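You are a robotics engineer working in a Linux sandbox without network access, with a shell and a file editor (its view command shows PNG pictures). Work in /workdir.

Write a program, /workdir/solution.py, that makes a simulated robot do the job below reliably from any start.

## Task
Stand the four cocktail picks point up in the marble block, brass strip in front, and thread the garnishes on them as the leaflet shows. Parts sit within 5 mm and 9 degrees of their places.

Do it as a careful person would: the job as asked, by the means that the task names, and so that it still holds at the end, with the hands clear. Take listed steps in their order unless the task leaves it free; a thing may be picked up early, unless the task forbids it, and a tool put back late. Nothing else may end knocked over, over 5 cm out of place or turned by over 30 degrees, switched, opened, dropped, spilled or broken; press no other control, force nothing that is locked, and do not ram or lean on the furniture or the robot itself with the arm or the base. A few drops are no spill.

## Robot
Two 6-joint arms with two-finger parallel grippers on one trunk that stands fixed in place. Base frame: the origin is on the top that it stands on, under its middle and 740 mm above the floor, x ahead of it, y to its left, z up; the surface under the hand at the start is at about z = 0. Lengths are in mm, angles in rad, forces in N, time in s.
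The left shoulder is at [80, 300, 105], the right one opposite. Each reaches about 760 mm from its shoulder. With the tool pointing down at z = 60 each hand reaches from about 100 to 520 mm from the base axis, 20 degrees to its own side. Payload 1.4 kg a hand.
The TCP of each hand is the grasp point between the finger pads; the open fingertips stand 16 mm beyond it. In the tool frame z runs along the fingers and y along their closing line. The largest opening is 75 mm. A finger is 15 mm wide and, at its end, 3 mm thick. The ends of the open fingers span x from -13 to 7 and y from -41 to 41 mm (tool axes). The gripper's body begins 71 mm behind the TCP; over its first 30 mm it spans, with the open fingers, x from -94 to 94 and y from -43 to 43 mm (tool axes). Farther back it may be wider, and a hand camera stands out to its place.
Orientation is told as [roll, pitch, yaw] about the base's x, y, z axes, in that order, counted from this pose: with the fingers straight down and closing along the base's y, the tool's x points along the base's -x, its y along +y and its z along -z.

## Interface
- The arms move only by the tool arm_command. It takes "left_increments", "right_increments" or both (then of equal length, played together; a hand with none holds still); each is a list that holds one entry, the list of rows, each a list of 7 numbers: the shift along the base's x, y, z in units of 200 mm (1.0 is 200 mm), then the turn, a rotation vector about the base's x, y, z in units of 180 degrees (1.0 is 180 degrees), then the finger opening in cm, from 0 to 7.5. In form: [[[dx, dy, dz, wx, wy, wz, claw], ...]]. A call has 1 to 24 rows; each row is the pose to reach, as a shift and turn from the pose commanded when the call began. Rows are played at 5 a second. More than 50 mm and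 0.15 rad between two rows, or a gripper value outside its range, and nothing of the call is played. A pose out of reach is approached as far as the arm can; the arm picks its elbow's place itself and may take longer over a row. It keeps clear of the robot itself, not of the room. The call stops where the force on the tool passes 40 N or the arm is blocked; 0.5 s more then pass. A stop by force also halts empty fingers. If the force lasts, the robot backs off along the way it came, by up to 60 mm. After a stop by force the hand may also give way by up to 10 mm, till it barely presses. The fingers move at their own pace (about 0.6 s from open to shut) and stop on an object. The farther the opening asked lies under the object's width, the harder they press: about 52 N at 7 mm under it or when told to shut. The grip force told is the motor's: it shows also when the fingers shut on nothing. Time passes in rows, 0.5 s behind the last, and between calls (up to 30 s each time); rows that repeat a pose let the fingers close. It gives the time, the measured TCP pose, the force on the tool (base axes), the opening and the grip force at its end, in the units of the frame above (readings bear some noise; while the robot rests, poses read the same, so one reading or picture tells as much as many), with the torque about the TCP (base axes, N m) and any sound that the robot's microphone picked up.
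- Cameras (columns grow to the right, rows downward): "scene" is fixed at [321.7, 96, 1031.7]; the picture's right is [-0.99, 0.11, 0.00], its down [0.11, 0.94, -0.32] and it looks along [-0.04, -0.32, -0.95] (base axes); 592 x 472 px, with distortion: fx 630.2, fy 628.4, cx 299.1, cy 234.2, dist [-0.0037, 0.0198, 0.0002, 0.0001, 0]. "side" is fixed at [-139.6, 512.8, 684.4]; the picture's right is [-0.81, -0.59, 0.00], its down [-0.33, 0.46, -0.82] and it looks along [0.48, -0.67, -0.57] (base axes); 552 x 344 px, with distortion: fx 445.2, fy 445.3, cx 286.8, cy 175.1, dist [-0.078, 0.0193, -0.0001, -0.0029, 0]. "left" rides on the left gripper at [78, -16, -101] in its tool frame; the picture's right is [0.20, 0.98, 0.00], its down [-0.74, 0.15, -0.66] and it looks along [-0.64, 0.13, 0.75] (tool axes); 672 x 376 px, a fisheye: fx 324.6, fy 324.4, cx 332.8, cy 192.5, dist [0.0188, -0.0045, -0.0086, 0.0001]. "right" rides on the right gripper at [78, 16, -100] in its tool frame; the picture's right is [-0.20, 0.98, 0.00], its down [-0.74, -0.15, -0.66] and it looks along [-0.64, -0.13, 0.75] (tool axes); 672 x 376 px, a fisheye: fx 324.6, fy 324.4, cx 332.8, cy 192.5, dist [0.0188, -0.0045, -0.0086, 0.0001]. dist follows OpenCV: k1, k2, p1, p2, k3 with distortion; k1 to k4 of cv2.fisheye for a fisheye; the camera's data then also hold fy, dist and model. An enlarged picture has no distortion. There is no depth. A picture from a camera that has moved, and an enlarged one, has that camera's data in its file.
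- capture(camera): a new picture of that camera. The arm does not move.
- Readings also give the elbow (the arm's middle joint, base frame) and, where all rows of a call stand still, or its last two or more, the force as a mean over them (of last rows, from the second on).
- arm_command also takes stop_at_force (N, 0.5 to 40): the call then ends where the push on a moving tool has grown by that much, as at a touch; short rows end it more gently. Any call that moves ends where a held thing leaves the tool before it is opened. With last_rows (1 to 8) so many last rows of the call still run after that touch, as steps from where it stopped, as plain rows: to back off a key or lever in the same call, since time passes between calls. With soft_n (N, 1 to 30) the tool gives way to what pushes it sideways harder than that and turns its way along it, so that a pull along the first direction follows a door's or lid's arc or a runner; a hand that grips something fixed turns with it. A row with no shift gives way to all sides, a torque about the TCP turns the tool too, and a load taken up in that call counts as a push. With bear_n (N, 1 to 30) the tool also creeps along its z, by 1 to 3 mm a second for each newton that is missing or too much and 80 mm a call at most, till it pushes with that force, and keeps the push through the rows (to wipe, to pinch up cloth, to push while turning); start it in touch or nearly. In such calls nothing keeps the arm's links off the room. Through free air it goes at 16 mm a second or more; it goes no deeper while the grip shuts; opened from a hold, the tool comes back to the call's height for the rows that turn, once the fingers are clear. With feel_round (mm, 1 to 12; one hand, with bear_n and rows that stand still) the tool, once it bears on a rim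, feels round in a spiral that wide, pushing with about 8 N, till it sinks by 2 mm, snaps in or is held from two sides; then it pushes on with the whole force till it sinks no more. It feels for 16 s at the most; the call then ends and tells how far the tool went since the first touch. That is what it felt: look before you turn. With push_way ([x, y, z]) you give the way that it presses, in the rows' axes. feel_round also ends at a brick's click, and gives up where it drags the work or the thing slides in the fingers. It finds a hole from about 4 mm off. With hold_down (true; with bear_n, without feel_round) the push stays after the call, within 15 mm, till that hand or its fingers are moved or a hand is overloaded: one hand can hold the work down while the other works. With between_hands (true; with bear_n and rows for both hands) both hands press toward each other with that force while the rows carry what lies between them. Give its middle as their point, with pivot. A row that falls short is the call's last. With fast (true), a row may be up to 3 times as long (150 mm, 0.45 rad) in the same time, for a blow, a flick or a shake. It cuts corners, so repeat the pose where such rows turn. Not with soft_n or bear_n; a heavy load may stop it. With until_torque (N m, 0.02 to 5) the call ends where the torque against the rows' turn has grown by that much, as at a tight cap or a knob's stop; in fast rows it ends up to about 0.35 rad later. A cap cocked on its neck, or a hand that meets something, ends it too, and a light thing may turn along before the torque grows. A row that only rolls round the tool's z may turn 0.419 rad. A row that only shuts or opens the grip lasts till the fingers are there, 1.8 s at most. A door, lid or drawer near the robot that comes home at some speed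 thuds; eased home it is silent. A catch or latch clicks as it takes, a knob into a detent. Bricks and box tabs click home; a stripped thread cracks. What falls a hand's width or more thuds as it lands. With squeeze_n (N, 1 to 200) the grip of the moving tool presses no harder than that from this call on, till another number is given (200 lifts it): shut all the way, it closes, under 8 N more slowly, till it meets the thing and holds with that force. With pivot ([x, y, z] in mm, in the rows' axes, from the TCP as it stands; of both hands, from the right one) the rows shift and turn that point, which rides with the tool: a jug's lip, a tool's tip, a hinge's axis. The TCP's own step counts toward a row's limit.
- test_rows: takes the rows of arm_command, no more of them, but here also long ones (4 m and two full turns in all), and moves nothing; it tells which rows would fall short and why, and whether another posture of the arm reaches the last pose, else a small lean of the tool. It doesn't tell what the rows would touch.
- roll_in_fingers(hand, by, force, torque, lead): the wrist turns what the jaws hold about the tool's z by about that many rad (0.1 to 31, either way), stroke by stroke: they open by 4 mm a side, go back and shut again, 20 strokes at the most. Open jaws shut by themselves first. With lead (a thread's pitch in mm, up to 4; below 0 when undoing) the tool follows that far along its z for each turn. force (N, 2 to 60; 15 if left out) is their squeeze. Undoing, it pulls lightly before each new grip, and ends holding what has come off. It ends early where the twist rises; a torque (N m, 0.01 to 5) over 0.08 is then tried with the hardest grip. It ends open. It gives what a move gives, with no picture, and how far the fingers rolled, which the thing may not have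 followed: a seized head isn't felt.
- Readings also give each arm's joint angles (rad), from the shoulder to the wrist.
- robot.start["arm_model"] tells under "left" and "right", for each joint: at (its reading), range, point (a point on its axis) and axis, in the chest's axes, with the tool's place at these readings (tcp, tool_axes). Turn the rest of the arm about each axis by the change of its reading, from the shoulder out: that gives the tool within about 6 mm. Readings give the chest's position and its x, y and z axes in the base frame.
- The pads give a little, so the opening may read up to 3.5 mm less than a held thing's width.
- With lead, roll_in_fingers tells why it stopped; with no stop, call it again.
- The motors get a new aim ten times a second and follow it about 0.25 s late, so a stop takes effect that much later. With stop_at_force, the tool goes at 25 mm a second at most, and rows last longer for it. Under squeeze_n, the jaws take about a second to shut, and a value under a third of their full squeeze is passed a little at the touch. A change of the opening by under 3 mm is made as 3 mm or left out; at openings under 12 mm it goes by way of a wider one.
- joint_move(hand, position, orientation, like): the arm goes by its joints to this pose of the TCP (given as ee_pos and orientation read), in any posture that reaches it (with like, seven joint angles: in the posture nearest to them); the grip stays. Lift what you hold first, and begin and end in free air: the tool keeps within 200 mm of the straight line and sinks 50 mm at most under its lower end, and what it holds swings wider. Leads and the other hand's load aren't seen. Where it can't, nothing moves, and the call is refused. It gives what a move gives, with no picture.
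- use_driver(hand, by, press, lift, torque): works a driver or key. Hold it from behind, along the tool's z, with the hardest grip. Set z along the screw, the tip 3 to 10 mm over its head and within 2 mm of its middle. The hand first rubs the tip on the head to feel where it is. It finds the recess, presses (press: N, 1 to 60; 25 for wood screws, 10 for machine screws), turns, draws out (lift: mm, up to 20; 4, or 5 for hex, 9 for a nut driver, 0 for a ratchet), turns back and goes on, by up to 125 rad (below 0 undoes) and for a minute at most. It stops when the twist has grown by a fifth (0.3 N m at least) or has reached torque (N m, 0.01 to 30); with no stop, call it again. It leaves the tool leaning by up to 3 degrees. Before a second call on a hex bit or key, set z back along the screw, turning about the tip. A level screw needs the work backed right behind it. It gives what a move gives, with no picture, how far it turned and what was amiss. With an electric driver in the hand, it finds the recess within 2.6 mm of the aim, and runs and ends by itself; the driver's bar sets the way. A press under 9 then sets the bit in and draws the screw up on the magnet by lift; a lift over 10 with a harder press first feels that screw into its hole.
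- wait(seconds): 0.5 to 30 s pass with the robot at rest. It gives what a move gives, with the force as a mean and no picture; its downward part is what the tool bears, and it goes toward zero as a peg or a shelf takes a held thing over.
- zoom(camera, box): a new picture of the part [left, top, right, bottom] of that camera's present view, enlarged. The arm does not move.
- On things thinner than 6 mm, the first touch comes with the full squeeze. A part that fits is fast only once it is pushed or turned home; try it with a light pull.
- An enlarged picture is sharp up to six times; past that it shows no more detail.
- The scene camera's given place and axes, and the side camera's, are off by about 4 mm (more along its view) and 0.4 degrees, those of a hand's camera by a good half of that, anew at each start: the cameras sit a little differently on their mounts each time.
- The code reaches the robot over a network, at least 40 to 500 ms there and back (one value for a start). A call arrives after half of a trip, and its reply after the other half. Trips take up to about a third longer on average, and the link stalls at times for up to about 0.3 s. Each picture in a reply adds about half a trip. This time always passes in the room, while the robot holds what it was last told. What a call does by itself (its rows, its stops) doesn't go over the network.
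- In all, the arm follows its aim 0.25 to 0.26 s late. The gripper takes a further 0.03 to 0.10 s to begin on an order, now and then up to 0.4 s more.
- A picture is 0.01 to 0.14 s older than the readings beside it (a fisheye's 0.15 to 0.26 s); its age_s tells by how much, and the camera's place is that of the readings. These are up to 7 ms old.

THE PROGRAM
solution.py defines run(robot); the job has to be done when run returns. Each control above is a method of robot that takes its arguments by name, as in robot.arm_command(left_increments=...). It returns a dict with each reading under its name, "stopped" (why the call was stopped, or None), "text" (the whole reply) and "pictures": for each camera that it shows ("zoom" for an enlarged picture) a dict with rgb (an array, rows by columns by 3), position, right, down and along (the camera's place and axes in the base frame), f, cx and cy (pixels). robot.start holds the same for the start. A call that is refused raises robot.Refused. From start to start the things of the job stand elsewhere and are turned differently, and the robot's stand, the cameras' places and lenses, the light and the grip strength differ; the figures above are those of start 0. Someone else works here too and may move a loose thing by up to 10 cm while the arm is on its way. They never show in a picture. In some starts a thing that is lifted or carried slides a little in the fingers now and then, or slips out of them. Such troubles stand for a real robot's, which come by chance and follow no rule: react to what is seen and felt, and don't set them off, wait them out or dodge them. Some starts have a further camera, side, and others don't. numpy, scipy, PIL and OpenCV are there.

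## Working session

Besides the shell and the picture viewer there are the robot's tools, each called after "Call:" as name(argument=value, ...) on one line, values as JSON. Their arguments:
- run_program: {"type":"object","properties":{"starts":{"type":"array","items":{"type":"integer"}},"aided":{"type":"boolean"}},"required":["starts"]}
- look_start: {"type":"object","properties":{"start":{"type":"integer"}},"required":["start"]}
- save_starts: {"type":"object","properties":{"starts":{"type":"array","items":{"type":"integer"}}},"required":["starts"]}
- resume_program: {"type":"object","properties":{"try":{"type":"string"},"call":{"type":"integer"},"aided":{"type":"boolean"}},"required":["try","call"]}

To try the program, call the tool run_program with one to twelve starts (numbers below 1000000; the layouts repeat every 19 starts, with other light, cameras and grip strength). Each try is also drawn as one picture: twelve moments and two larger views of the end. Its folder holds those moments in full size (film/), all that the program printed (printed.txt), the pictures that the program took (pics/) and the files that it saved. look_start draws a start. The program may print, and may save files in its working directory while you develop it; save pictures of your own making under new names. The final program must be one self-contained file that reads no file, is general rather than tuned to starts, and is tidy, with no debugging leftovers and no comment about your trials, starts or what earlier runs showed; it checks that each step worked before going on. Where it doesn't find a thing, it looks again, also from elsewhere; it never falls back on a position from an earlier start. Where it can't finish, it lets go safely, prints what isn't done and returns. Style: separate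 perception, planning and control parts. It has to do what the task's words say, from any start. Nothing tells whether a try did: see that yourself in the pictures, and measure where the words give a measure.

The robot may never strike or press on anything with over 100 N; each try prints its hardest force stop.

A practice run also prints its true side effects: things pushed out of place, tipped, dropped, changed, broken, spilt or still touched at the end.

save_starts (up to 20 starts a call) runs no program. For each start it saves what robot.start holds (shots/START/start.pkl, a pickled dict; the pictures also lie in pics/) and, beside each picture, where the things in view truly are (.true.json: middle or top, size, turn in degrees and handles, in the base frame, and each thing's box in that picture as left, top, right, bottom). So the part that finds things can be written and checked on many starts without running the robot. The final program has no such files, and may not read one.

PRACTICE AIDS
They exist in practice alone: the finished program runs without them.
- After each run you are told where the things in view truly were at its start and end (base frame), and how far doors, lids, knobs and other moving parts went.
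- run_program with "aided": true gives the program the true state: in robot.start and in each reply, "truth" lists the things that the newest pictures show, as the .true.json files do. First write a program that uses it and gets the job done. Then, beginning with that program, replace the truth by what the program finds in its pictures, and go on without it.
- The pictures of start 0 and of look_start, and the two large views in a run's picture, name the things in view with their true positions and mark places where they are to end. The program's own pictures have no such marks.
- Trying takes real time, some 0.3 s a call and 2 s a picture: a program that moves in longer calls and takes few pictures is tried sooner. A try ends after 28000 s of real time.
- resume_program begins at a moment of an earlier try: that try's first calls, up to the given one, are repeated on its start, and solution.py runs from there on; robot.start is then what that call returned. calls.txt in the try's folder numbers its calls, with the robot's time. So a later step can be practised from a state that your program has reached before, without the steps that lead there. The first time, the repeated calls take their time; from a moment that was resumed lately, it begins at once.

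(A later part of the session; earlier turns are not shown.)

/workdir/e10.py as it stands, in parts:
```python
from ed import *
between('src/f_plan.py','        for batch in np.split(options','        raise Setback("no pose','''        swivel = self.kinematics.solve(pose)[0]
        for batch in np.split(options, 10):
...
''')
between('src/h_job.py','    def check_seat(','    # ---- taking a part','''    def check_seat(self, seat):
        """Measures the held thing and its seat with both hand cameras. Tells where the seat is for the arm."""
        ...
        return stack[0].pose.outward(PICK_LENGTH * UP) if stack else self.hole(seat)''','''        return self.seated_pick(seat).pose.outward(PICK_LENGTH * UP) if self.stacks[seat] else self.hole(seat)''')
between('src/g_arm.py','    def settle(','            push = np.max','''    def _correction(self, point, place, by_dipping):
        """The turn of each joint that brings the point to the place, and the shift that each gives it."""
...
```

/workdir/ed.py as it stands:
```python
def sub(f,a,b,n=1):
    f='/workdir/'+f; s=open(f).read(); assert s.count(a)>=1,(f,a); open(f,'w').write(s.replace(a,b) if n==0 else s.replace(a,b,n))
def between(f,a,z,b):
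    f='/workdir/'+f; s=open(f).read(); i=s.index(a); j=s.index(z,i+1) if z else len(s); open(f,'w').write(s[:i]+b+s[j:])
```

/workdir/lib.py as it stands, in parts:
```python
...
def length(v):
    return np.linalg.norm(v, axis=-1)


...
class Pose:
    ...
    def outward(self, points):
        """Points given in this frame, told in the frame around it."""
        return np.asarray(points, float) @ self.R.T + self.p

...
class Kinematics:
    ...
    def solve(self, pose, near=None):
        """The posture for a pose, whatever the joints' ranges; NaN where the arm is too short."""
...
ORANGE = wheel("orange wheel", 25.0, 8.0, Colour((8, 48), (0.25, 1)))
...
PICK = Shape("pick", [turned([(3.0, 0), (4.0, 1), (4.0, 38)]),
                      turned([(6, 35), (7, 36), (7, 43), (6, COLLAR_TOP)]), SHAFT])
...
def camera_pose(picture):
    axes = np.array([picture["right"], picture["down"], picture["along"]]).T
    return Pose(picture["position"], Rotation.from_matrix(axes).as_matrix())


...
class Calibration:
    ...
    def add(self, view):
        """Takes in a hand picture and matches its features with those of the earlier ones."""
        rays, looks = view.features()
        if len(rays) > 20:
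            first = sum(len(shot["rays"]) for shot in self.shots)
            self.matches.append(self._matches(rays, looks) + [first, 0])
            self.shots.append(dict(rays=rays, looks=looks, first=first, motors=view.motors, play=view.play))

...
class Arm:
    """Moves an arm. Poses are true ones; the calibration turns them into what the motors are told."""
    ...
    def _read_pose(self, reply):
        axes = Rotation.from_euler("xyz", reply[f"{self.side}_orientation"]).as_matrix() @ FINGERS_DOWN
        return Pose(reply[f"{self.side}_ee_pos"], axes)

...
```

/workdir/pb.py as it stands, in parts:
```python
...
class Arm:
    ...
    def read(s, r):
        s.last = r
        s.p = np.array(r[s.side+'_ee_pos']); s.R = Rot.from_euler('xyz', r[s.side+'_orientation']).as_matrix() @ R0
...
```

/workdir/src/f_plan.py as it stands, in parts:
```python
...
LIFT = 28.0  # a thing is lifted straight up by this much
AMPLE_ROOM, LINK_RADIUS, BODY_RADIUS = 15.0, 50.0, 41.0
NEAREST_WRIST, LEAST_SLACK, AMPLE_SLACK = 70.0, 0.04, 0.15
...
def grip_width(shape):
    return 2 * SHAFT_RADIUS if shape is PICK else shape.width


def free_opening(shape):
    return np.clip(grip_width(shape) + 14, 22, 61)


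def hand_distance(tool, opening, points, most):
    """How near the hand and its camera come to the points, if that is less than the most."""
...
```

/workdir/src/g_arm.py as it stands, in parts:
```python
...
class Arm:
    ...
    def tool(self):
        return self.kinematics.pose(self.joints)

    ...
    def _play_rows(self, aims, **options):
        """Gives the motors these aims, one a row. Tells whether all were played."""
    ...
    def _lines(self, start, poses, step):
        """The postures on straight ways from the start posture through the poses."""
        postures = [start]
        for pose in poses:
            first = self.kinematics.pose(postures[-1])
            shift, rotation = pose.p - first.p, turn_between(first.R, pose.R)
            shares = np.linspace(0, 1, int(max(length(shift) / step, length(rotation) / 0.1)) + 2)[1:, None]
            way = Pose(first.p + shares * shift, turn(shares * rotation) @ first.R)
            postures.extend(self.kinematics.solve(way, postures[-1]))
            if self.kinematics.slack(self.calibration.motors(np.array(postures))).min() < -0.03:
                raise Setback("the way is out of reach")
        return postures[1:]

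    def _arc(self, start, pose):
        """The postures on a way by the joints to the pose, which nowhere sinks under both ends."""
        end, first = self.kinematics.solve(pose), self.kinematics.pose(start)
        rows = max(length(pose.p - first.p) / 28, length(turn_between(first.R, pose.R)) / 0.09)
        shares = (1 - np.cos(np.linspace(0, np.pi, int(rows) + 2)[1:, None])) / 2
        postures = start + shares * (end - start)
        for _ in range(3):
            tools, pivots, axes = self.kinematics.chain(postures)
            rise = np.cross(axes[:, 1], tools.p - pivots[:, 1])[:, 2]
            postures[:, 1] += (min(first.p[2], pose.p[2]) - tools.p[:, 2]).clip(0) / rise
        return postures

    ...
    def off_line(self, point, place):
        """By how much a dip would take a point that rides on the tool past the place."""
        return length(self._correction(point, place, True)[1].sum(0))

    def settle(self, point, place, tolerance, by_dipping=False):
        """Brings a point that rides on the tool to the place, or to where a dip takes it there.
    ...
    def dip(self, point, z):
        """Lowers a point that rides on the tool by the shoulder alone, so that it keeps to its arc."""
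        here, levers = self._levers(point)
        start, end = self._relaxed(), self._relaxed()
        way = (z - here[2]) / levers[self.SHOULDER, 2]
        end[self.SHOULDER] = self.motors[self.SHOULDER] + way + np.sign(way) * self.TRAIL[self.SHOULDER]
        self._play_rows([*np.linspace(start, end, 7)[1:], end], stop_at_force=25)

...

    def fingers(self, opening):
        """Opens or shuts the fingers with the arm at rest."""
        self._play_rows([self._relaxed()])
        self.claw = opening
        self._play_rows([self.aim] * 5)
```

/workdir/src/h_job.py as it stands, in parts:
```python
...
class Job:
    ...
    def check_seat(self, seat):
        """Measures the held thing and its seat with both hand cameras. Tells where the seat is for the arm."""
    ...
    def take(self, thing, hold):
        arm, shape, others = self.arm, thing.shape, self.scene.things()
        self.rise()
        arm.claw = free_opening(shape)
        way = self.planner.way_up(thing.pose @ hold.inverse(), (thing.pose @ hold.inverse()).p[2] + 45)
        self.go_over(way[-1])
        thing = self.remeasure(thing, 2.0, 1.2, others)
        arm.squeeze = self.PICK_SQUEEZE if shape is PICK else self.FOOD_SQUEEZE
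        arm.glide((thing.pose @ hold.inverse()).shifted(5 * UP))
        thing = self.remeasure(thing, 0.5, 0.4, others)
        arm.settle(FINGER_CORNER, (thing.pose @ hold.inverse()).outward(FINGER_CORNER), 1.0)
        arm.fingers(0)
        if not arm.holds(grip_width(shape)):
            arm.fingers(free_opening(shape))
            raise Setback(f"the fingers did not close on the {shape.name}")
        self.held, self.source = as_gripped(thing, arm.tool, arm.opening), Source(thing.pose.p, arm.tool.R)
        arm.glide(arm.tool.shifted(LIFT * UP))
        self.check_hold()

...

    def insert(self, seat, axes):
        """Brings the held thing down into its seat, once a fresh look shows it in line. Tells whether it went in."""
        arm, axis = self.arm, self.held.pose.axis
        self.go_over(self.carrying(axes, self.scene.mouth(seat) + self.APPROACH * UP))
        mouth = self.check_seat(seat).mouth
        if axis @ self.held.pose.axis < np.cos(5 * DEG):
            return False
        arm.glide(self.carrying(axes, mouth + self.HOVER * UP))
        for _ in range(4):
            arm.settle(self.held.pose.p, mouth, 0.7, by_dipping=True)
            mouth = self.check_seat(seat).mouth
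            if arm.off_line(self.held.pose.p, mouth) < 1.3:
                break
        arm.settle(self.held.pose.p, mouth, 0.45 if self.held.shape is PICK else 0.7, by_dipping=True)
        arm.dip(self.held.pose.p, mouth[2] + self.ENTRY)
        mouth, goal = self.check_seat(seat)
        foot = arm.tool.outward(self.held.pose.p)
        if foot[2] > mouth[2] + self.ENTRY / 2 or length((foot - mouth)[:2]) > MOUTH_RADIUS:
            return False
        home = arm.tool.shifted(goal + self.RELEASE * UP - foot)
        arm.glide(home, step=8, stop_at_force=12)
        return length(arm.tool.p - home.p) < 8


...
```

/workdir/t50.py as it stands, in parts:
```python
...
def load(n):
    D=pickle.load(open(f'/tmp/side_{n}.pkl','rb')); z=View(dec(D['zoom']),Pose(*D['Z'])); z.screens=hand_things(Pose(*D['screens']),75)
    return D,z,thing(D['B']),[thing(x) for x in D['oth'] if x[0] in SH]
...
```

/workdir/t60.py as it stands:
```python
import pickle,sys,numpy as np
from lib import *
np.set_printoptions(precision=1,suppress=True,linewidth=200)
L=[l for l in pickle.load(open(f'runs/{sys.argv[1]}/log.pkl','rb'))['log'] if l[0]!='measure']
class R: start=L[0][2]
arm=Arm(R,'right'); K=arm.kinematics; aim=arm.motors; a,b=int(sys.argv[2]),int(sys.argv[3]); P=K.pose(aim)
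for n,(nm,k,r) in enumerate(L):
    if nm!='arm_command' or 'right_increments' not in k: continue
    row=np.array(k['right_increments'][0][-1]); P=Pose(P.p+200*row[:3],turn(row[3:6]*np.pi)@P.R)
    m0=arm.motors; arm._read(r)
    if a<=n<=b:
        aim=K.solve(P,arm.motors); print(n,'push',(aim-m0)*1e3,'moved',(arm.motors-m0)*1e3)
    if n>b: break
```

View /workdir/v/a.png

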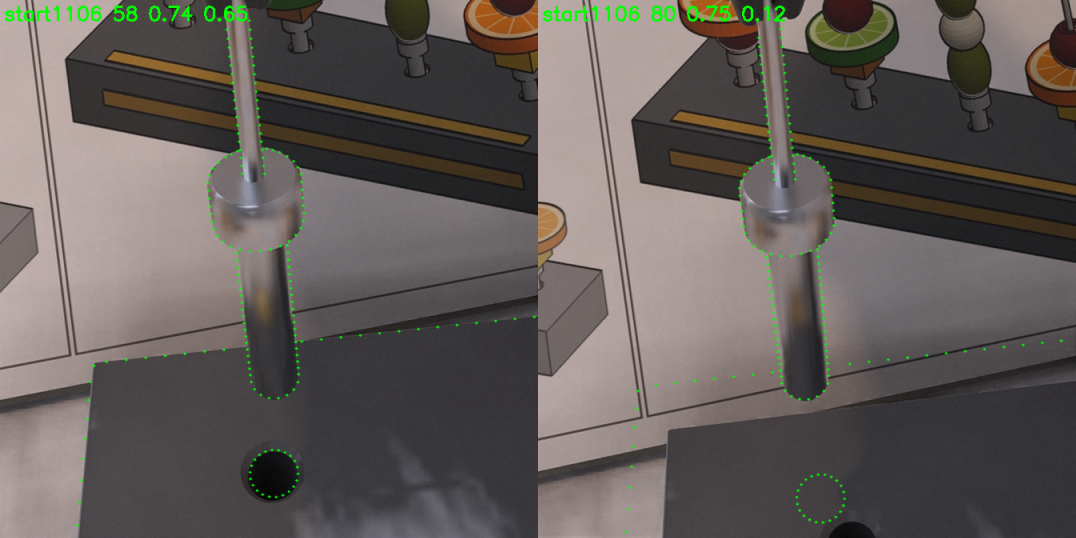

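```bash
cd /workdir && python3 t60.py 026_start1106 77 84; python3 - <<'E'
import pickle,glob,re
L=[l for l in pickle.load(open('/workdir/runs/026_start1106/log.pkl','rb'))['log'] if l[0]!='measure']
for n in (75,78,79,82,83):
    print(n,len(L[n][1]['right_increments'][0]),L[n][2]['clock'],L[n][2]['right_joint angles'],L[n][2]['right_ee_pos'])
print([ (n,L[n][2].get('clock'),L[n][2].get('right_ee_pos')) for n in (76,77,80,81)], L[80][2].keys())
for d in sorted(glob.glob('/workdir/runs/026*/notes.txt')):
    o=[]
    for l in open(d):
        m=re.match(r'(\d+)  (glide|travel).*err \[([^\]]*)',l)
        if m:
            e=[float(x) for x in m[3].split()]
            if max(map(abs,e))>6: o.append(f'{m[1]}{m[2][0]}{e}')
    print(d[14:27],' '.join(o))
E
```

```text
78 push [  -0.2  171.9 -746.2  512.2    6.5    0.9] moved [  -3.1  198.3 -817.5  432.9    0.6   -1.1]
79 push [   0.6 -220.4  723.4 -335.4  -13.4    1.5] moved [   1.8 -198.2  698.8 -321.2   -7.4    2.4]
82 push [  -0.4  105.1 -526.5  343.5   -3.    -1. ] moved [   1.2  122.5 -500.3  346.4   -2.4   -1.5]
83 push [-526.6 -421.6  536.1   26.1 -198.7 -436.1] moved [-521.5 -410.5  531.5   32.9 -195.5 -430. ]
75 7 133.9 [0.524, 0.499, 0.0, 1.206, 0.977, 1.745, 0.461] [470.8, -74.1, 129.6]
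78 7 137.1 [0.52, 0.693, 0.0, 0.398, 1.405, 1.745, 0.459] [491.5, -63.7, 258.3]
79 8 139.4 [0.522, 0.499, 0.0, 1.087, 1.089, 1.738, 0.463] [467.6, -75.0, 159.4]
82 6 142.1 [0.524, 0.621, 0.0, 0.588, 1.435, 1.737, 0.461] [464.3, -76.0, 231.5]
83 10 144.8 [0.002, 0.211, 0.0, 1.119, 1.468, 1.541, 0.031] [398.4, -292.9, 239.0]
[(76, None, None), (77, None, None), (80, None, None), (81, None, None)] dict_keys(['stopped', 'text', '3.75 times; it has an f, cx and cy of its own'])
026_start1014 175g[0.2, 0.8, -6.6] 286g[-0.4, 0.3, -7.5] 414g[-0.9, 0.2, -7.4] 478g[-1.1, -0.2, -6.8]
026_start1105 
026_start1106 78g[33.0, 17.0, 13.6] 82g[-4.6, -1.6, -12.7]
026_start1107 
026_start1108 52t[-0.8, 1.0, -6.7] 170g[0.7, 0.6, -6.1]
026_start1109 55g[-2.6, -1.0, -7.0] 251g[-0.6, 0.2, -6.5] 350g[-0.3, -1.7, -8.6] 473g[-0.2, -1.9, -7.2]
026_start1110 
026_start1111 81g[-0.5, -0.3, -8.2] 313g[-0.3, -3.5, -9.3]
026_start1112 
026_start1113 
```

```bash
cd /workdir && cat > t61.py <<'E'
import pickle,sys,glob,numpy as np
from lib import *
np.set_printoptions(precision=2,suppress=True,linewidth=200)
A=[]
for d in sorted(glob.glob(f'runs/{sys.argv[1]}*/log.pkl')):
    D=pickle.load(open(d,'rb')); L=[l for l in D['log'] if l[0]!='measure']
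    class R: start=L[0][2]
    arm=Arm(R,'right'); M=arm.calibration.nominal_mount; o=[]
    for n,(nm,k,r) in enumerate(L):
        if nm=='arm_command' and 'right_increments' in k: P=arm._read_pose(r)@M
        elif n in D['views'] and D['views'][n].get('side')=='right':
            C=camera_pose(D['views'][n]['picture']); e=length(C.outward([0,0,130])-P.outward([0,0,130])); A.append(e)
            if e>1.5: o.append(f'{n}:{e:.1f}')
    print(d[5:18],' '.join(o))
print(np.percentile(A,[10,50,75,90,95,99]))
E
python3 t61.py 026
```

```text
026_start1014 239:2.2
026_start1105 9:1.7
026_start1106 290:1.5 293:1.7 344:2.0
026_start1107 
026_start1108 
026_start1109 317:2.2
026_start1110 
026_start1111 
026_start1112 
026_start1113 
[0.28 0.55 0.72 0.9  1.05 1.37]
```

```bash
cd /workdir && for f in runs/0{14,15,16,17,18,19,20,25,26}_*/notes.txt; do grep -e '== TAKE' -e SETBACK $f | grep -B1 -A1 'not seen where' | sed 's/  */ /g; s/tilt.*//; s/== TAKE//; s/is not seen.*//' | tr '\n' '|' | sed "s#^#${f:5:13} #; s/\$/\n/"; done | cut -c1-260
```

```text
017_start34/n 471  olive [ 220.4 -125.2 3.4] |474 SETBACK the olive |516  olive [ 252.6 -173.7 3.8] |
018_start101/ 383  orange wheel [301. 33.5 0.8] |386 SETBACK the orange wheel |
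020_start1001 450  olive [ 267. -107.9 2.8] |472 SETBACK the pick |540  cherry [ 139.3 -179.1 4.5] |
020_start1006 290  orange wheel [305. -33.8 8.9] |309 SETBACK the orange wheel |354 SETBACK the orange wheel |398 SETBACK the orange wheel |442 SETBACK the orange wheel |486 SETBACK the orange wheel |
020_start1008 345  orange wheel [ 270.3 -161.1 1.4] |350 SETBACK the orange wheel |392  orange wheel [ 255.6 -133.8 1.8] |--|474  olive [270. -87.8 1.5] |498 SETBACK the pick |552 SETBACK the pick |606 SETBACK the pick |664 SETBACK the pick |726  cherry [ 156.
020_start1015 474  olive [ 253.9 -124.4 2.8] |496 SETBACK the pick |558  cherry [ 133. -205.9 4.7] |
020_start1020 453  olive [ 267. -107.9 3.8] |456 SETBACK the olive |498  olive [241.6 -48.8 4.1] |
020_start1023 287  orange wheel [299.4 -29.9 5.2] |290 SETBACK the orange wheel |332  orange wheel [240.5 -22.6 5.2] |
025_start1003 313  pearl onion [ 276. -241. 3.4] |316 SETBACK the pearl onion |357  pearl onion [ 212.3 -226.9 4.3] |
025_start1102 424  cherry [ 276.2 -178.8 4.4] |427 SETBACK the cherry |468  cherry [ 232.2 -207.9 4.6] |
026_start1106 42  pick [ 359.2 -339.2 2.7] |81 SETBACK the marble block |146  pick [ 314.5 -346.1 2.7] |
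026_start1107 316  pearl onion [ 268.1 -233.9 6.2] |319 SETBACK the pearl onion |360  pearl onion [ 314.8 -201.5 5.2] |
026_start1112 381  cherry [276.2 -58.1 0.9] |384 SETBACK the cherry |425  cherry [ 279. -168. 0.6] |
```

```bash
cd /workdir && cat > t62.py <<'E'
import pickle,sys,glob,numpy as np
for d in sys.argv[1:]:
    D=pickle.load(open(f'runs/{d}/log.pkl','rb')); first={}; last={}; done=set()
    for n,v in sorted(D['views'].items()):
        T=v['truth']
        if not T: continue
        if isinstance(T,dict): T=sum((x if isinstance(x,list) else x.get('things',[]) for x in T.values()),[])
        for t in T:
            if 'middle' not in t: continue
            k=t.get('id') or t['name']; p=np.array(t['middle'])
            first.setdefault(k,p)
            if k not in done and abs(p[2]-first[k][2])<3 and np.linalg.norm(p-first[k])>15: print(d,k,'last old',last[k],'first new',n,first[k],p); done.add(k)
            last[k]=n
print(T[:1])
E
python3 t62.py 025_start1003 025_start1102 025_start1101 025_start1103 025_start1104 025_start1006 025_start1016| cut -c1-200
```

```text
[{'name': 'marble pick block', 'centre': [410.0, -54.0, 17.0], 'size': [255.0, 70.0, 34.0], 'yaw': -97.0, 'tilt': 0, 'foot_top_z': [0.0, 34.0]}]
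```

```bash
cd /workdir && cat > t62.py <<'E'
import pickle,sys,glob,numpy as np
for d,name,old,new in (('025_start1003','onion',(276,-241),(212,-227)),('025_start1102','cherry',(276,-179),(232,-208))):
    D=pickle.load(open(f'runs/{d}/log.pkl','rb')); o=[]
    for n,v in sorted(D['views'].items()):
        for t in v['truth'] or []:
            if name in t['name']:
                for lab,p in (('old',old),('new',new)):
                    if np.linalg.norm(np.array(t['centre'][:2])-p)<10: o.append(f'{n}{lab}')
    print(d,' '.join(x for x in o if int(x[:-3])>30)[:300])
E
python3 t62.py
```

```text
025_start1003 32old 34old 36old 38old 41old 42old 44old 46old 53old 54old 61old 62old 66old 67old 71old 74old 76old 88old 89old 94old 95old 98old 99old 103old 106old 108old 116old 117old 123old 124old 126old 127old 131old 134old 136old 144old 145old 148old 149old 152old 153old 157old 160old 162old 169old 170old 1
025_start1102 427new 430new 432new 434new 436new 438new 441new 443new 445new 447new 449new 451new 453new 455new 457new 459new 461new 463new 465new 467new 468new 470new 472new
```

```bash
cd /workdir && sed -i 's/\[:300\])/[-420:])/' t62.py && python3 t62.py | head -1
```

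```text
025_start1003  212old 215old 217old 224old 225old 227old 228old 231old 232old 236old 239old 241old 250old 251old 255old 256old 259old 260old 264old 267old 269old 276old 277old 280old 281old 284old 285old 289old 292old 294old 301old 302old 305old 306old 308old 309old 313old 316new 319new 321new 323new 325new 327new 330new 332new 334new 336new 338new 340new 342new 344new 346new 348new 350new 352new 354new 356new 357new 359new 361new
```

```bash
cd /workdir && [ -d src_026 ] || cp -r src src_026; diff -rq src src_026; cat ed.py; python3 - <<'E'
from ed import *
sub('src/f_plan.py','''def free_opening(shape):
    return np.clip(grip_width(shape) + 14, 22, 61)
''','''def free_opening(shape):
    """An opening that clears the thing, and from which a closing step ends just far enough inside it."""
    steps = 4 if shape is ORANGE else 5
    return max(grip_width(shape) + steps * CLOSING_STEP - 1.6, 22)
''')
sub('src/f_plan.py','''AMPLE_ROOM, LINK''','''CLOSING_STEP = 3.0  # under a light squeeze the fingers shut in such steps
AMPLE_ROOM, LINK''')
sub('src/g_arm.py','''            shares = np.linspace(0, 1, int(max(length(shift) / step, length(rotation) / 0.1)) + 2)[1:, None]
''','''            swivel = np.nan_to_num(abs(self.kinematics.solve(pose, postures[-1]) - postures[-1])).max()
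            shares = np.linspace(0, 1, int(max(length(shift) / step, swivel / 0.08)) + 2)[1:, None]
''')
sub('src/g_arm.py','''    def fingers(self, opening):''','''    def spread(self, opening):
        """Has the next move open the fingers this far, from well below, as they stop most exactly that way."""
        self.claw = opening - 9
        self._play_rows([self.aim] * 2)
        self.claw = opening

    def fingers(self, opening):''')
sub('src/h_job.py','''        arm.claw = free_opening(shape)
''','''        arm.spread(free_opening(shape))
''')
between('src/h_job.py','''        for _ in range(4):
            arm.settle(self.held.pose.p, mouth, 0.7''','''        arm.dip(self.held''','''        mouth = self.line_up(seat, mouth)
        if mouth is None:
            return False
''')
sub('src/h_job.py','''    def insert(self, seat, axes):
        """Brings the held thing down into its seat, once a fresh look shows it in line. Tells whether it went in."""''','''    def line_up(self, seat, mouth):
        """Gets the hovering thing in line with the mouth by fresh looks. Gives the mouth, or None if it isn't."""
        arm, tolerance = self.arm, 0.45 if self.held.shape is PICK else 0.7
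        for _ in range(5):
            arm.settle(self.held.pose.p, mouth, 0.7, by_dipping=True)
            mouth = self.check_seat(seat).mouth
            foot = self.held.pose.p
            if arm.tool.outward(foot)[2] < mouth[2] + self.HOVER / 3:
                break
            if arm.off_line(foot, mouth) < 1.3 and arm.settle(foot, mouth, tolerance, by_dipping=True):
                return mouth
        return None

    def insert(self, seat, axes):
        """Brings the held thing down into its seat. Tells whether it went in."""''')
sub('src/h_job.py','''        for _ in range(3):
            pose = self.planner.setting''','''        for _ in range(4):
            pose = self.planner.setting''')
E
diff src_026/h_job.py src/h_job.py
```

```text
def sub(f,a,b,n=1):
    f='/workdir/'+f; s=open(f).read(); assert s.count(a)>=1,(f,a); open(f,'w').write(s.replace(a,b) if n==0 else s.replace(a,b,n))
def between(f,a,z,b):
    f='/workdir/'+f; s=open(f).read(); i=s.index(a); j=s.index(z,i+1) if z else len(s); open(f,'w').write(s[:i]+b+s[j:])
159c159
<         arm.claw = free_opening(shape)
---
>         arm.spread(free_opening(shape))
206c206
<         for _ in range(3):
---
>         for _ in range(4):
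216a217,229
>     def line_up(self, seat, mouth):
>         """Gets the hovering thing in line with the mouth by fresh looks. Gives the mouth, or None if it isn't."""
>         arm, tolerance = self.arm, 0.45 if self.held.shape is PICK else 0.7
>         for _ in range(5):
>             arm.settle(self.held.pose.p, mouth, 0.7, by_dipping=True)
>             mouth = self.check_seat(seat).mouth
>             foot = self.held.pose.p
>             if arm.tool.outward(foot)[2] < mouth[2] + self.HOVER / 3:
>                 break
>             if arm.off_line(foot, mouth) < 1.3 and arm.settle(foot, mouth, tolerance, by_dipping=True):
>                 return mouth
>         return None
> 
218c231
<         """Brings the held thing down into its seat, once a fresh look shows it in line. Tells whether it went in."""
---
>         """Brings the held thing down into its seat. Tells whether it went in."""
225,230c238,240
<         for _ in range(4):
<             arm.settle(self.held.pose.p, mouth, 0.7, by_dipping=True)
<             mouth = self.check_seat(seat).mouth
<             if arm.off_line(self.held.pose.p, mouth) < 1.3:
<                 break
<         arm.settle(self.held.pose.p, mouth, 0.45 if self.held.shape is PICK else 0.7, by_dipping=True)
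---
>         mouth = self.line_up(seat, mouth)
>         if mouth is None:
>             return False
```

```bash
cd /workdir && python3 - <<'E'
from ed import *
s=open('src/f_plan.py').read()
if 'shape is ORANGE' in s: sub('src/f_plan.py','4 if shape is ORANGE else 5','4 if shape.width > 45 else 5')
E
grep -n -A4 'def free_opening' src/f_plan.py; python3 build.py log && python3 -c "import solution"; time python3 t10.py 'range(0,19,3)' | tail -12
```

```text
46:def free_opening(shape):
47-    """An opening that clears the thing, and from which a closing step ends just far enough inside it."""
48-    steps = 4 if shape.width > 45 else 5
49-    return max(grip_width(shape) + steps * CLOSING_STEP - 1.6, 22)
50-
0 18 13 pic t29 h-46/-9 r15/15 s0.38 S12/0
3 18 13 
6 18 14 
9 18 13 
12 18 15 
15 18 13 
18 18 15 pic t29 h-68/-1 r14/15 s0.21 S12/0 pic t23 h-53/-8 r4/15 s0.17 S36/0
real	1m35.686s
user	1m35.821s
sys	0m0.036s
```

Call:
run_program(starts=[1114,1115,1116,1117,1118,1119,1120,1121,1122,1123])

```text
start 1114: the program ran to its end; ended at 804 s after 607 calls; force stops 0; side effects: none; picture: runs/027_start1114/film.png
truly, at the start (base frame, mm): marble pick block middle [462.0, -127.0, 17.0], turned -84.0 degrees; steel cocktail pick middle [216.0, -337.0, 64.0], turned -92.0 degrees; red cherry middle [253.0, -193.0, 14.0], turned -84.0 degrees; orange wheel middle [314.0, -235.0, 8.0], turned -84.0 degrees; red cherry middle [242.0, -83.0, 14.0], turned -84.0 degrees; steel cocktail pick middle [261.0, -339.0, 64.0], turned -92.0 degrees; candied ginger middle [250.0, -250.0, 11.0], turned -84.0 degrees; lime wheel middle [189.0, -144.0, 8.0], turned -84.0 degrees; red cherry middle [201.0, -255.0, 14.0], turned -84.0 degrees;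 steel cocktail pick middle [306.0, -341.0, 64.0], turned -92.0 degrees; green olive middle [178.0, -32.0, 16.0], turned -84.0 degrees; pearl onion middle [252.0, -138.0, 13.0], turned -84.0 degrees; green olive middle [312.0, -162.0, 16.0], turned -84.0 degrees; steel cocktail pick middle [351.0, -342.0, 64.0], turned -92.0 degrees; pineapple cube middle [228.0, -27.0, 13.0], turned -84.0 degrees; orange wheel middle [293.0, -30.0, 8.0], turned -84.0 degrees
truly, at the end (base frame, mm): marble pick block middle [462.0, -127.0, 17.0], turned -84.0 degrees; steel cocktail pick middle [479.0, -219.0, 68.0], turned -49.0 degrees; red cherry middle [466.0, -96.0, 84.0], turned -108.0 degrees; orange wheel middle [479.0, -219.0, 75.0], turned -109.0 degrees; red cherry middle [461.0, -34.0, 90.0], turned -123.0 degrees; steel cocktail pick middle [473.0, -158.0, 68.0], turned -86.0 degrees; candied ginger middle [466.0, -95.0, 60.0], turned -173.0 degrees; lime wheel middle [465.0, -97.0, 70.0], turned -11.0 degrees; red cherry middle [478.0, -219.0, 89.0], turned -153.0 degrees; steel cocktail pick middle [466.0, -96.0, 68.0], turned -79.0 degrees; green olive middle [473.0, -157.0, 65.0], turned -154.0 degrees; pearl onion middle [472.0, -158.0, 86.0], turned -132.0 degrees; green olive middle [473.0, -158.0, 106.0], turned -116.0 degrees; steel cocktail pick middle [460.0, -34.0, 68.0], turned -80.0 degrees; pineapple cube middle [479.0, -219.0, 62.0], turned -176.0 degrees; orange wheel middle [460.0, -34.0, 76.0], turned -124.0 degrees
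calls 607 real 993 cpu 95 []

start 1115: the program ran to its end; ended at 743 s after 532 calls; force stops 0; side effects: none; picture: runs/027_start1115/film.png
truly, at the start (base frame, mm): marble pick block middle [384.0, -96.0, 17.0], turned -92.0 degrees; steel cocktail pick middle [272.0, -316.0, 64.0], turned -102.0 degrees; red cherry middle [201.0, -127.0, 14.0], turned -95.0 degrees; orange wheel middle [253.0, -179.0, 8.0], turned -95.0 degrees; red cherry middle [210.0, -17.0, 14.0], turned -95.0 degrees; steel cocktail pick middle [316.0, -325.0, 64.0], turned -102.0 degrees; candied ginger middle [188.0, -183.0, 11.0], turned -95.0 degrees; lime wheel middle [148.0, -67.0, 8.0], turned -95.0 degrees; red cherry middle [138.0, -178.0, 14.0], turned -95.0 degrees; steel cocktail pick middle [360.0, -335.0, 64.0], turned -102.0 degrees; green olive middle [158.0, 45.0, 16.0], turned -95.0 degrees; pearl onion middle [211.0, -72.0, 13.0], turned -95.0 degrees; green olive middle [265.0, -107.0, 16.0], turned -95.0 degrees; steel cocktail pick middle [404.0, -344.0, 64.0], turned -102.0 degrees; pineapple cube middle [207.0, 40.0, 13.0], turned -95.0 degrees; orange wheel middle [271.0, 26.0, 8.0], turned -95.0 degrees
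truly, at the end (base frame, mm): marble pick block middle [384.0, -96.0, 17.0], turned -92.0 degrees; steel cocktail pick middle [389.0, -190.0, 68.0], turned -89.0 degrees; red cherry middle [392.0, -66.0, 84.0], turned -150.0 degrees; orange wheel middle [389.0, -190.0, 75.0], turned -120.0 degrees; red cherry middle [395.0, -3.0, 90.0], turned -150.0 degrees; steel cocktail pick middle [391.0, -127.0, 68.0], turned -104.0 degrees; candied ginger middle [392.0, -66.0, 60.0], turned 177.0 degrees; lime wheel middle [393.0, -66.0, 70.0], turned -64.0 degrees; red cherry middle [389.0, -190.0, 89.0], turned 135.0 degrees; steel cocktail pick middle [392.0, -66.0, 68.0], turned -98.0 degrees; green olive middle [390.0, -127.0, 65.0], turned -173.0 degrees; pearl onion middle [391.0, -127.0, 86.0], turned -157.0 degrees; green olive middle [391.0, -127.0, 106.0], turned -150.0 degrees; steel cocktail pick middle [394.0, -4.0, 68.0], turned -89.0 degrees; pineapple cube middle [389.0, -189.0, 62.0], turned 178.0 degrees; orange wheel middle [394.0, -4.0, 76.0], turned -127.0 degrees
calls 532 real 903 cpu 85 []

start 1116: the program ran to its end; ended at 912 s after 522 calls; force stops 0; side effects: none; picture: runs/027_start1116/film.png
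truly, at the start (base frame, mm): marble pick block middle [467.0, -102.0, 17.0], turned -91.0 degrees; steel cocktail pick middle [318.0, -425.0, 64.0], turned -74.0 degrees; red cherry middle [310.0, -184.0, 14.0], turned -85.0 degrees; orange wheel middle [371.0, -227.0, 8.0], turned -85.0 degrees; red cherry middle [301.0, -75.0, 14.0], turned -85.0 degrees; steel cocktail pick middle [362.0, -412.0, 64.0], turned -74.0 degrees; candied ginger middle [307.0, -242.0, 11.0], turned -85.0 degrees; lime wheel middle [248.0, -134.0, 8.0], turned -85.0 degrees; red cherry middle [257.0, -246.0, 14.0], turned -85.0 degrees; steel cocktail pick middle [405.0, -400.0, 64.0], turned -74.0 degrees; green olive middle [238.0, -23.0, 16.0], turned -85.0 degrees; pearl onion middle [310.0, -129.0, 13.0], turned -85.0 degrees; green olive middle [370.0, -154.0, 16.0], turned -85.0 degrees; steel cocktail pick middle [448.0, -387.0, 64.0], turned -74.0 degrees; pineapple cube middle [288.0, -18.0, 13.0], turned -85.0 degrees; orange wheel middle [354.0, -22.0, 8.0], turned -85.0 degrees
truly, at the end (base frame, mm): marble pick block middle [467.0, -102.0, 17.0], turned -91.0 degrees; steel cocktail pick middle [474.0, -194.0, 68.0], turned -45.0 degrees; red cherry middle [474.0, -72.0, 84.0], turned -102.0 degrees; orange wheel middle [473.0, -194.0, 75.0], turned -116.0 degrees; red cherry middle [475.0, -10.0, 90.0], turned -117.0 degrees; steel cocktail pick middle [474.0, -133.0, 68.0], turned -75.0 degrees; candied ginger middle [475.0, -72.0, 60.0], turned -91.0 degrees; lime wheel middle [474.0, -71.0, 70.0], turned -64.0 degrees; red cherry middle [473.0, -194.0, 89.0], turned -78.0 degrees; steel cocktail pick middle [475.0, -71.0, 68.0], turned -68.0 degrees; green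 olive middle [474.0, -134.0, 106.0], turned -147.0 degrees; pearl onion middle [473.0, -133.0, 86.0], turned -123.0 degrees; green olive middle [473.0, -134.0, 65.0], turned -109.0 degrees; steel cocktail pick middle [476.0, -9.0, 68.0], turned -60.0 degrees; pineapple cube middle [473.0, -195.0, 62.0], turned 178.0 degrees; orange wheel middle [475.0, -10.0, 76.0], turned -132.0 degrees
calls 522 real 1046 cpu 89 []

start 1117: the program ran to its end; ended at 941 s after 540 calls; force stops 0; side effects: none; picture: runs/027_start1117/film.png
truly, at the start (base frame, mm): marble pick block middle [468.0, -241.0, 17.0], turned -90.0 degrees; steel cocktail pick middle [339.0, -509.0, 64.0], turned -76.0 degrees; red cherry middle [269.0, -296.0, 14.0], turned -93.0 degrees; orange wheel middle [323.0, -347.0, 8.0], turned -93.0 degrees; red cherry middle [275.0, -186.0, 14.0], turned -93.0 degrees; steel cocktail pick middle [383.0, -498.0, 64.0], turned -76.0 degrees; candied ginger middle [258.0, -353.0, 11.0], turned -93.0 degrees; lime wheel middle [214.0, -238.0, 8.0], turned -93.0 degrees; red cherry middle [208.0, -350.0, 14.0], turned -93.0 degrees; steel cocktail pick middle [426.0, -487.0, 64.0], turned -76.0 degrees; green olive middle [221.0, -126.0, 16.0], turned -93.0 degrees; pearl onion middle [277.0, -242.0, 13.0], turned -93.0 degrees; green olive middle [333.0, -275.0, 16.0], turned -93.0 degrees; steel cocktail pick middle [470.0, -475.0, 64.0], turned -76.0 degrees; pineapple cube middle [271.0, -129.0, 13.0], turned -93.0 degrees; orange wheel middle [335.0, -142.0, 8.0], turned -93.0 degrees
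truly, at the end (base frame, mm): marble pick block middle [468.0, -241.0, 17.0], turned -90.0 degrees; steel cocktail pick middle [476.0, -334.0, 68.0], turned -60.0 degrees; red cherry middle [474.0, -210.0, 84.0], turned -71.0 degrees; orange wheel middle [475.0, -334.0, 75.0], turned -75.0 degrees; red cherry middle [473.0, -149.0, 90.0], turned -123.0 degrees; steel cocktail pick middle [475.0, -272.0, 68.0], turned -24.0 degrees; candied ginger middle [475.0, -210.0, 60.0], turned 1.0 degrees; lime wheel middle [475.0, -211.0, 70.0], turned -152.0 degrees; red cherry middle [475.0, -334.0, 89.0], turned -49.0 degrees; steel cocktail pick middle [475.0, -210.0, 68.0], turned -82.0 degrees; green olive middle [475.0, -272.0, 106.0], turned -138.0 degrees; pearl onion middle [475.0, -272.0, 86.0], turned -116.0 degrees; green olive middle [475.0, -272.0, 65.0], turned -109.0 degrees; steel cocktail pick middle [474.0, -149.0, 68.0], turned -76.0 degrees; pineapple cube middle [475.0, -334.0, 62.0], turned -89.0 degrees; orange wheel middle [474.0, -148.0, 76.0], turned -131.0 degrees
Setback: the lime wheel is not seen where it should be
calls 540 real 1032 cpu 113 []

start 1118: the program ran to its end; ended at 808 s after 553 calls; force stops 0; side effects: none; picture: runs/027_start1118/film.png
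truly, at the start (base frame, mm): marble pick block middle [460.0, -154.0, 17.0], turned -86.0 degrees; steel cocktail pick middle [253.0, -338.0, 64.0], turned -93.0 degrees; red cherry middle [242.0, -185.0, 14.0], turned -91.0 degrees; orange wheel middle [298.0, -233.0, 8.0], turned -91.0 degrees; red cherry middle [244.0, -75.0, 14.0], turned -91.0 degrees; steel cocktail pick middle [298.0, -340.0, 64.0], turned -93.0 degrees; candied ginger middle [233.0, -242.0, 11.0], turned -91.0 degrees; lime wheel middle [185.0, -129.0, 8.0], turned -91.0 degrees; red cherry middle [183.0, -241.0, 14.0], turned -91.0 degrees; steel cocktail pick middle [343.0, -342.0, 64.0], turned -93.0 degrees; green olive middle [186.0, -17.0, 16.0], turned -91.0 degrees; pearl onion middle [248.0, -130.0, 13.0], turned -91.0 degrees; green olive middle [304.0, -160.0, 16.0], turned -91.0 degrees; steel cocktail pick middle [388.0, -344.0, 64.0], turned -93.0 degrees; pineapple cube middle [236.0, -18.0, 13.0], turned -91.0 degrees; orange wheel middle [301.0, -27.0, 8.0], turned -91.0 degrees
truly, at the end (base frame, mm): marble pick block middle [460.0, -154.0, 17.0], turned -86.0 degrees; steel cocktail pick middle [473.0, -246.0, 68.0], turned -65.0 degrees; red cherry middle [464.0, -124.0, 84.0], turned -103.0 degrees; orange wheel middle [474.0, -247.0, 75.0], turned -111.0 degrees; red cherry middle [461.0, -62.0, 90.0], turned -136.0 degrees; steel cocktail pick middle [469.0, -185.0, 68.0], turned -88.0 degrees; candied ginger middle [465.0, -123.0, 60.0], turned -87.0 degrees; lime wheel middle [464.0, -124.0, 70.0], turned -27.0 degrees; red cherry middle [473.0, -246.0, 89.0], turned 168.0 degrees; steel cocktail pick middle [465.0, -123.0, 68.0], turned -81.0 degrees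; green olive middle [470.0, -185.0, 65.0], turned -156.0 degrees; pearl onion middle [469.0, -185.0, 86.0], turned -139.0 degrees; green olive middle [469.0, -184.0, 106.0], turned -125.0 degrees; steel cocktail pick middle [461.0, -62.0, 68.0], turned -74.0 degrees; pineapple cube middle [472.0, -246.0, 62.0], turned -88.0 degrees; orange wheel middle [462.0, -61.0, 76.0], turned -126.0 degrees
Setback: the pineapple cube is not seen where it should be
calls 553 real 977 cpu 111 []

start 1119: the program ran to its end; ended at 951 s after 558 calls; force stops 0; side effects: none; picture: runs/027_start1119/film.png
truly, at the start (base frame, mm): marble pick block middle [437.0, -143.0, 17.0], turned -87.0 degrees; steel cocktail pick middle [311.0, -381.0, 64.0], turned -84.0 degrees; red cherry middle [256.0, -181.0, 14.0], turned -95.0 degrees; orange wheel middle [308.0, -234.0, 8.0], turned -95.0 degrees; red cherry middle [266.0, -72.0, 14.0], turned -95.0 degrees; steel cocktail pick middle [356.0, -377.0, 64.0], turned -84.0 degrees; candied ginger middle [242.0, -237.0, 11.0], turned -95.0 degrees; lime wheel middle [203.0, -121.0, 8.0], turned -95.0 degrees; red cherry middle [193.0, -233.0, 14.0], turned -95.0 degrees; steel cocktail pick middle [401.0, -372.0, 64.0], turned -84.0 degrees; green olive middle [214.0, -10.0, 16.0], turned -95.0 degrees; pearl onion middle [266.0, -127.0, 13.0], turned -95.0 degrees; green olive middle [320.0, -162.0, 16.0], turned -95.0 degrees; steel cocktail pick middle [445.0, -367.0, 64.0], turned -84.0 degrees; pineapple cube middle [264.0, -14.0, 13.0], turned -95.0 degrees; orange wheel middle [327.0, -29.0, 8.0], turned -95.0 degrees
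truly, at the end (base frame, mm): marble pick block middle [437.0, -143.0, 17.0], turned -87.0 degrees; steel cocktail pick middle [449.0, -235.0, 68.0], turned -81.0 degrees; red cherry middle [443.0, -112.0, 84.0], turned -129.0 degrees; orange wheel middle [449.0, -235.0, 75.0], turned -63.0 degrees; red cherry middle [439.0, -51.0, 90.0], turned -131.0 degrees; steel cocktail pick middle [446.0, -173.0, 68.0], turned -80.0 degrees; candied ginger middle [445.0, -112.0, 60.0], turned -89.0 degrees; lime wheel middle [444.0, -112.0, 70.0], turned -64.0 degrees; red cherry middle [448.0, -235.0, 89.0], turned 162.0 degrees; steel cocktail pick middle [444.0, -112.0, 68.0], turned -80.0 degrees; green olive middle [447.0, -173.0, 65.0], turned -175.0 degrees; pearl onion middle [446.0, -174.0, 86.0], turned -145.0 degrees; green olive middle [446.0, -174.0, 106.0], turned -131.0 degrees; steel cocktail pick middle [440.0, -50.0, 68.0], turned -74.0 degrees; pineapple cube middle [449.0, -236.0, 62.0], turned -179.0 degrees; orange wheel middle [440.0, -50.0, 76.0], turned -123.0 degrees
Setback: the cherry is not seen where it should be
calls 558 real 1037 cpu 107 []

start 1120: the program ran to its end; ended at 814 s after 608 calls; force stops 0; side effects: none; picture: runs/027_start1120/film.png
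truly, at the start (base frame, mm): marble pick block middle [450.0, -135.0, 17.0], turned -98.0 degrees; steel cocktail pick middle [167.0, -330.0, 64.0], turned -91.0 degrees; red cherry middle [250.0, -180.0, 14.0], turned -94.0 degrees; orange wheel middle [303.0, -231.0, 8.0], turned -94.0 degrees; red cherry middle [257.0, -70.0, 14.0], turned -94.0 degrees; steel cocktail pick middle [212.0, -330.0, 64.0], turned -91.0 degrees; candied ginger middle [238.0, -236.0, 11.0], turned -94.0 degrees; lime wheel middle [195.0, -121.0, 8.0], turned -94.0 degrees; red cherry middle [188.0, -233.0, 14.0], turned -94.0 degrees; steel cocktail pick middle [257.0, -331.0, 64.0], turned -91.0 degrees; green olive middle [203.0, -9.0, 16.0], turned -94.0 degrees; pearl onion middle [258.0, -125.0, 13.0], turned -94.0 degrees; green olive middle [313.0, -159.0, 16.0], turned -94.0 degrees; steel cocktail pick middle [302.0, -331.0, 64.0], turned -91.0 degrees; pineapple cube middle [252.0, -13.0, 13.0], turned -94.0 degrees; orange wheel middle [317.0, -26.0, 8.0], turned -94.0 degrees
truly, at the end (base frame, mm): marble pick block middle [450.0, -135.0, 17.0], turned -98.0 degrees; steel cocktail pick middle [445.0, -228.0, 68.0], turned -18.0 degrees; red cherry middle [460.0, -106.0, 84.0], turned -164.0 degrees; orange wheel middle [445.0, -229.0, 75.0], turned -126.0 degrees; red cherry middle [469.0, -45.0, 90.0], turned -141.0 degrees; steel cocktail pick middle [453.0, -167.0, 68.0], turned -31.0 degrees; candied ginger middle [461.0, -106.0, 60.0], turned -97.0 degrees; lime wheel middle [460.0, -106.0, 70.0], turned -28.0 degrees; red cherry middle [444.0, -229.0, 89.0], turned 166.0 degrees; steel cocktail pick middle [462.0, -106.0, 68.0], turned -85.0 degrees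; green olive middle [453.0, -167.0, 65.0], turned -171.0 degrees; pearl onion middle [453.0, -168.0, 86.0], turned -156.0 degrees; green olive middle [452.0, -167.0, 106.0], turned -133.0 degrees; steel cocktail pick middle [470.0, -45.0, 68.0], turned -69.0 degrees; pineapple cube middle [444.0, -228.0, 62.0], turned 172.0 degrees; orange wheel middle [469.0, -44.0, 76.0], turned -118.0 degrees
calls 608 real 994 cpu 90 []

start 1121: the program ran to its end; ended at 841 s after 525 calls; force stops 0; side effects: none; picture: runs/027_start1121/film.png
truly, at the start (base frame, mm): marble pick block middle [470.0, -148.0, 17.0], turned -91.0 degrees; steel cocktail pick middle [200.0, -327.0, 64.0], turned -113.0 degrees; red cherry middle [286.0, -181.0, 14.0], turned -88.0 degrees; orange wheel middle [344.0, -227.0, 8.0], turned -88.0 degrees; red cherry middle [282.0, -71.0, 14.0], turned -88.0 degrees; steel cocktail pick middle [241.0, -345.0, 64.0], turned -113.0 degrees; candied ginger middle [279.0, -238.0, 11.0], turned -88.0 degrees; lime wheel middle [226.0, -128.0, 8.0], turned -88.0 degrees; red cherry middle [229.0, -240.0, 14.0], turned -88.0 degrees; steel cocktail pick middle [283.0, -363.0, 64.0], turned -113.0 degrees; green olive middle [222.0, -16.0, 16.0], turned -88.0 degrees; pearl onion middle [289.0, -126.0, 13.0], turned -88.0 degrees; green olive middle [347.0, -154.0, 16.0], turned -88.0 degrees; steel cocktail pick middle [324.0, -380.0, 64.0], turned -113.0 degrees; pineapple cube middle [272.0, -14.0, 13.0], turned -88.0 degrees; orange wheel middle [337.0, -21.0, 8.0], turned -88.0 degrees
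truly, at the end (base frame, mm): marble pick block middle [470.0, -148.0, 17.0], turned -91.0 degrees; steel cocktail pick middle [476.0, -241.0, 68.0], turned -69.0 degrees; red cherry middle [478.0, -119.0, 84.0], turned -119.0 degrees; orange wheel middle [477.0, -241.0, 75.0], turned -106.0 degrees; red cherry middle [479.0, -57.0, 90.0], turned -127.0 degrees; steel cocktail pick middle [477.0, -180.0, 68.0], turned -69.0 degrees; candied ginger middle [477.0, -118.0, 60.0], turned -91.0 degrees; lime wheel middle [477.0, -118.0, 70.0], turned -64.0 degrees; red cherry middle [475.0, -241.0, 89.0], turned -88.0 degrees; steel cocktail pick middle [478.0, -118.0, 68.0], turned -102.0 degrees; green olive middle [476.0, -180.0, 65.0], turned -166.0 degrees; pearl onion middle [477.0, -180.0, 86.0], turned -127.0 degrees; green olive middle [477.0, -180.0, 106.0], turned -120.0 degrees; steel cocktail pick middle [479.0, -56.0, 68.0], turned -92.0 degrees; pineapple cube middle [476.0, -242.0, 62.0], turned 179.0 degrees; orange wheel middle [478.0, -56.0, 76.0], turned -127.0 degrees
Setback: the arm was stopped on its way up
calls 525 real 968 cpu 104 ['306 STOPPED stopped in row 11 (right hand): the held thing l']

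start 1122: the program ran to its end; ended at 731 s after 512 calls; force stops 0; side effects: none; picture: runs/027_start1122/film.png
truly, at the start (base frame, mm): marble pick block middle [403.0, -61.0, 17.0], turned -83.0 degrees; steel cocktail pick middle [243.0, -268.0, 64.0], turned -101.0 degrees; red cherry middle [213.0, -118.0, 14.0], turned -86.0 degrees; orange wheel middle [273.0, -162.0, 8.0], turned -86.0 degrees; red cherry middle [205.0, -9.0, 14.0], turned -86.0 degrees; steel cocktail pick middle [287.0, -276.0, 64.0], turned -101.0 degrees; candied ginger middle [209.0, -176.0, 11.0], turned -86.0 degrees; lime wheel middle [151.0, -68.0, 8.0], turned -86.0 degrees; red cherry middle [159.0, -179.0, 14.0], turned -86.0 degrees; steel cocktail pick middle [331.0, -285.0, 64.0], turned -101.0 degrees; green olive middle [143.0, 44.0, 16.0], turned -86.0 degrees; pearl onion middle [214.0, -63.0, 13.0], turned -86.0 degrees; green olive middle [273.0, -89.0, 16.0], turned -86.0 degrees; steel cocktail pick middle [375.0, -293.0, 64.0], turned -101.0 degrees; pineapple cube middle [193.0, 48.0, 13.0], turned -86.0 degrees; orange wheel middle [258.0, 43.0, 8.0], turned -86.0 degrees
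truly, at the end (base frame, mm): marble pick block middle [403.0, -61.0, 17.0], turned -83.0 degrees; steel cocktail pick middle [422.0, -152.0, 68.0], turned -93.0 degrees; red cherry middle [406.0, -30.0, 84.0], turned -131.0 degrees; orange wheel middle [422.0, -153.0, 75.0], turned -117.0 degrees; red cherry middle [399.0, 32.0, 90.0], turned -147.0 degrees; steel cocktail pick middle [414.0, -91.0, 68.0], turned -102.0 degrees; candied ginger middle [407.0, -31.0, 60.0], turned -173.0 degrees; lime wheel middle [406.0, -29.0, 70.0], turned -56.0 degrees; red cherry middle [421.0, -152.0, 89.0], turned 154.0 degrees; steel cocktail pick middle [407.0, -29.0, 68.0], turned -102.0 degrees; green olive middle [414.0, -91.0, 65.0], turned -169.0 degrees; pearl onion middle [413.0, -91.0, 86.0], turned -146.0 degrees; green olive middle [413.0, -91.0, 106.0], turned -132.0 degrees; steel cocktail pick middle [400.0, 32.0, 68.0], turned -87.0 degrees; pineapple cube middle [422.0, -152.0, 62.0], turned -174.0 degrees; orange wheel middle [399.0, 31.0, 76.0], turned -125.0 degrees
calls 512 real 917 cpu 88 []

start 1123: the program ran to its end; ended at 831 s after 570 calls; force stops 0; side effects: none; picture: runs/027_start1123/film.png
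truly, at the start (base frame, mm): marble pick block middle [452.0, -173.0, 17.0], turned -85.0 degrees; steel cocktail pick middle [277.0, -367.0, 64.0], turned -91.0 degrees; red cherry middle [270.0, -174.0, 14.0], turned -86.0 degrees; orange wheel middle [330.0, -218.0, 8.0], turned -86.0 degrees; red cherry middle [261.0, -65.0, 14.0], turned -86.0 degrees; steel cocktail pick middle [322.0, -368.0, 64.0], turned -91.0 degrees; candied ginger middle [266.0, -232.0, 11.0], turned -86.0 degrees; lime wheel middle [207.0, -124.0, 8.0], turned -86.0 degrees; red cherry middle [216.0, -236.0, 14.0], turned -86.0 degrees; steel cocktail pick middle [367.0, -369.0, 64.0], turned -91.0 degrees; green olive middle [199.0, -12.0, 16.0], turned -86.0 degrees; pearl onion middle [270.0, -119.0, 13.0], turned -86.0 degrees; green olive middle [329.0, -144.0, 16.0], turned -86.0 degrees; steel cocktail pick middle [412.0, -370.0, 64.0], turned -91.0 degrees; pineapple cube middle [249.0, -8.0, 13.0], turned -86.0 degrees; orange wheel middle [314.0, -12.0, 8.0], turned -86.0 degrees
truly, at the end (base frame, mm): marble pick block middle [452.0, -173.0, 17.0], turned -85.0 degrees; steel cocktail pick middle [467.0, -265.0, 68.0], turned -87.0 degrees; red cherry middle [456.0, -142.0, 84.0], turned -111.0 degrees; orange wheel middle [467.0, -264.0, 75.0], turned -110.0 degrees; red cherry middle [452.0, -81.0, 90.0], turned -133.0 degrees; steel cocktail pick middle [462.0, -203.0, 68.0], turned -87.0 degrees; candied ginger middle [457.0, -141.0, 60.0], turned -83.0 degrees; lime wheel middle [456.0, -141.0, 70.0], turned -58.0 degrees; red cherry middle [466.0, -264.0, 89.0], turned -87.0 degrees; steel cocktail pick middle [457.0, -142.0, 68.0], turned -87.0 degrees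; green olive middle [463.0, -204.0, 65.0], turned -156.0 degrees; pearl onion middle [463.0, -203.0, 86.0], turned -126.0 degrees; green olive middle [463.0, -203.0, 106.0], turned -118.0 degrees; steel cocktail pick middle [452.0, -80.0, 68.0], turned -78.0 degrees; pineapple cube middle [467.0, -264.0, 62.0], turned -176.0 degrees; orange wheel middle [453.0, -80.0, 76.0], turned -126.0 degrees
calls 570 real 974 cpu 89 []
```

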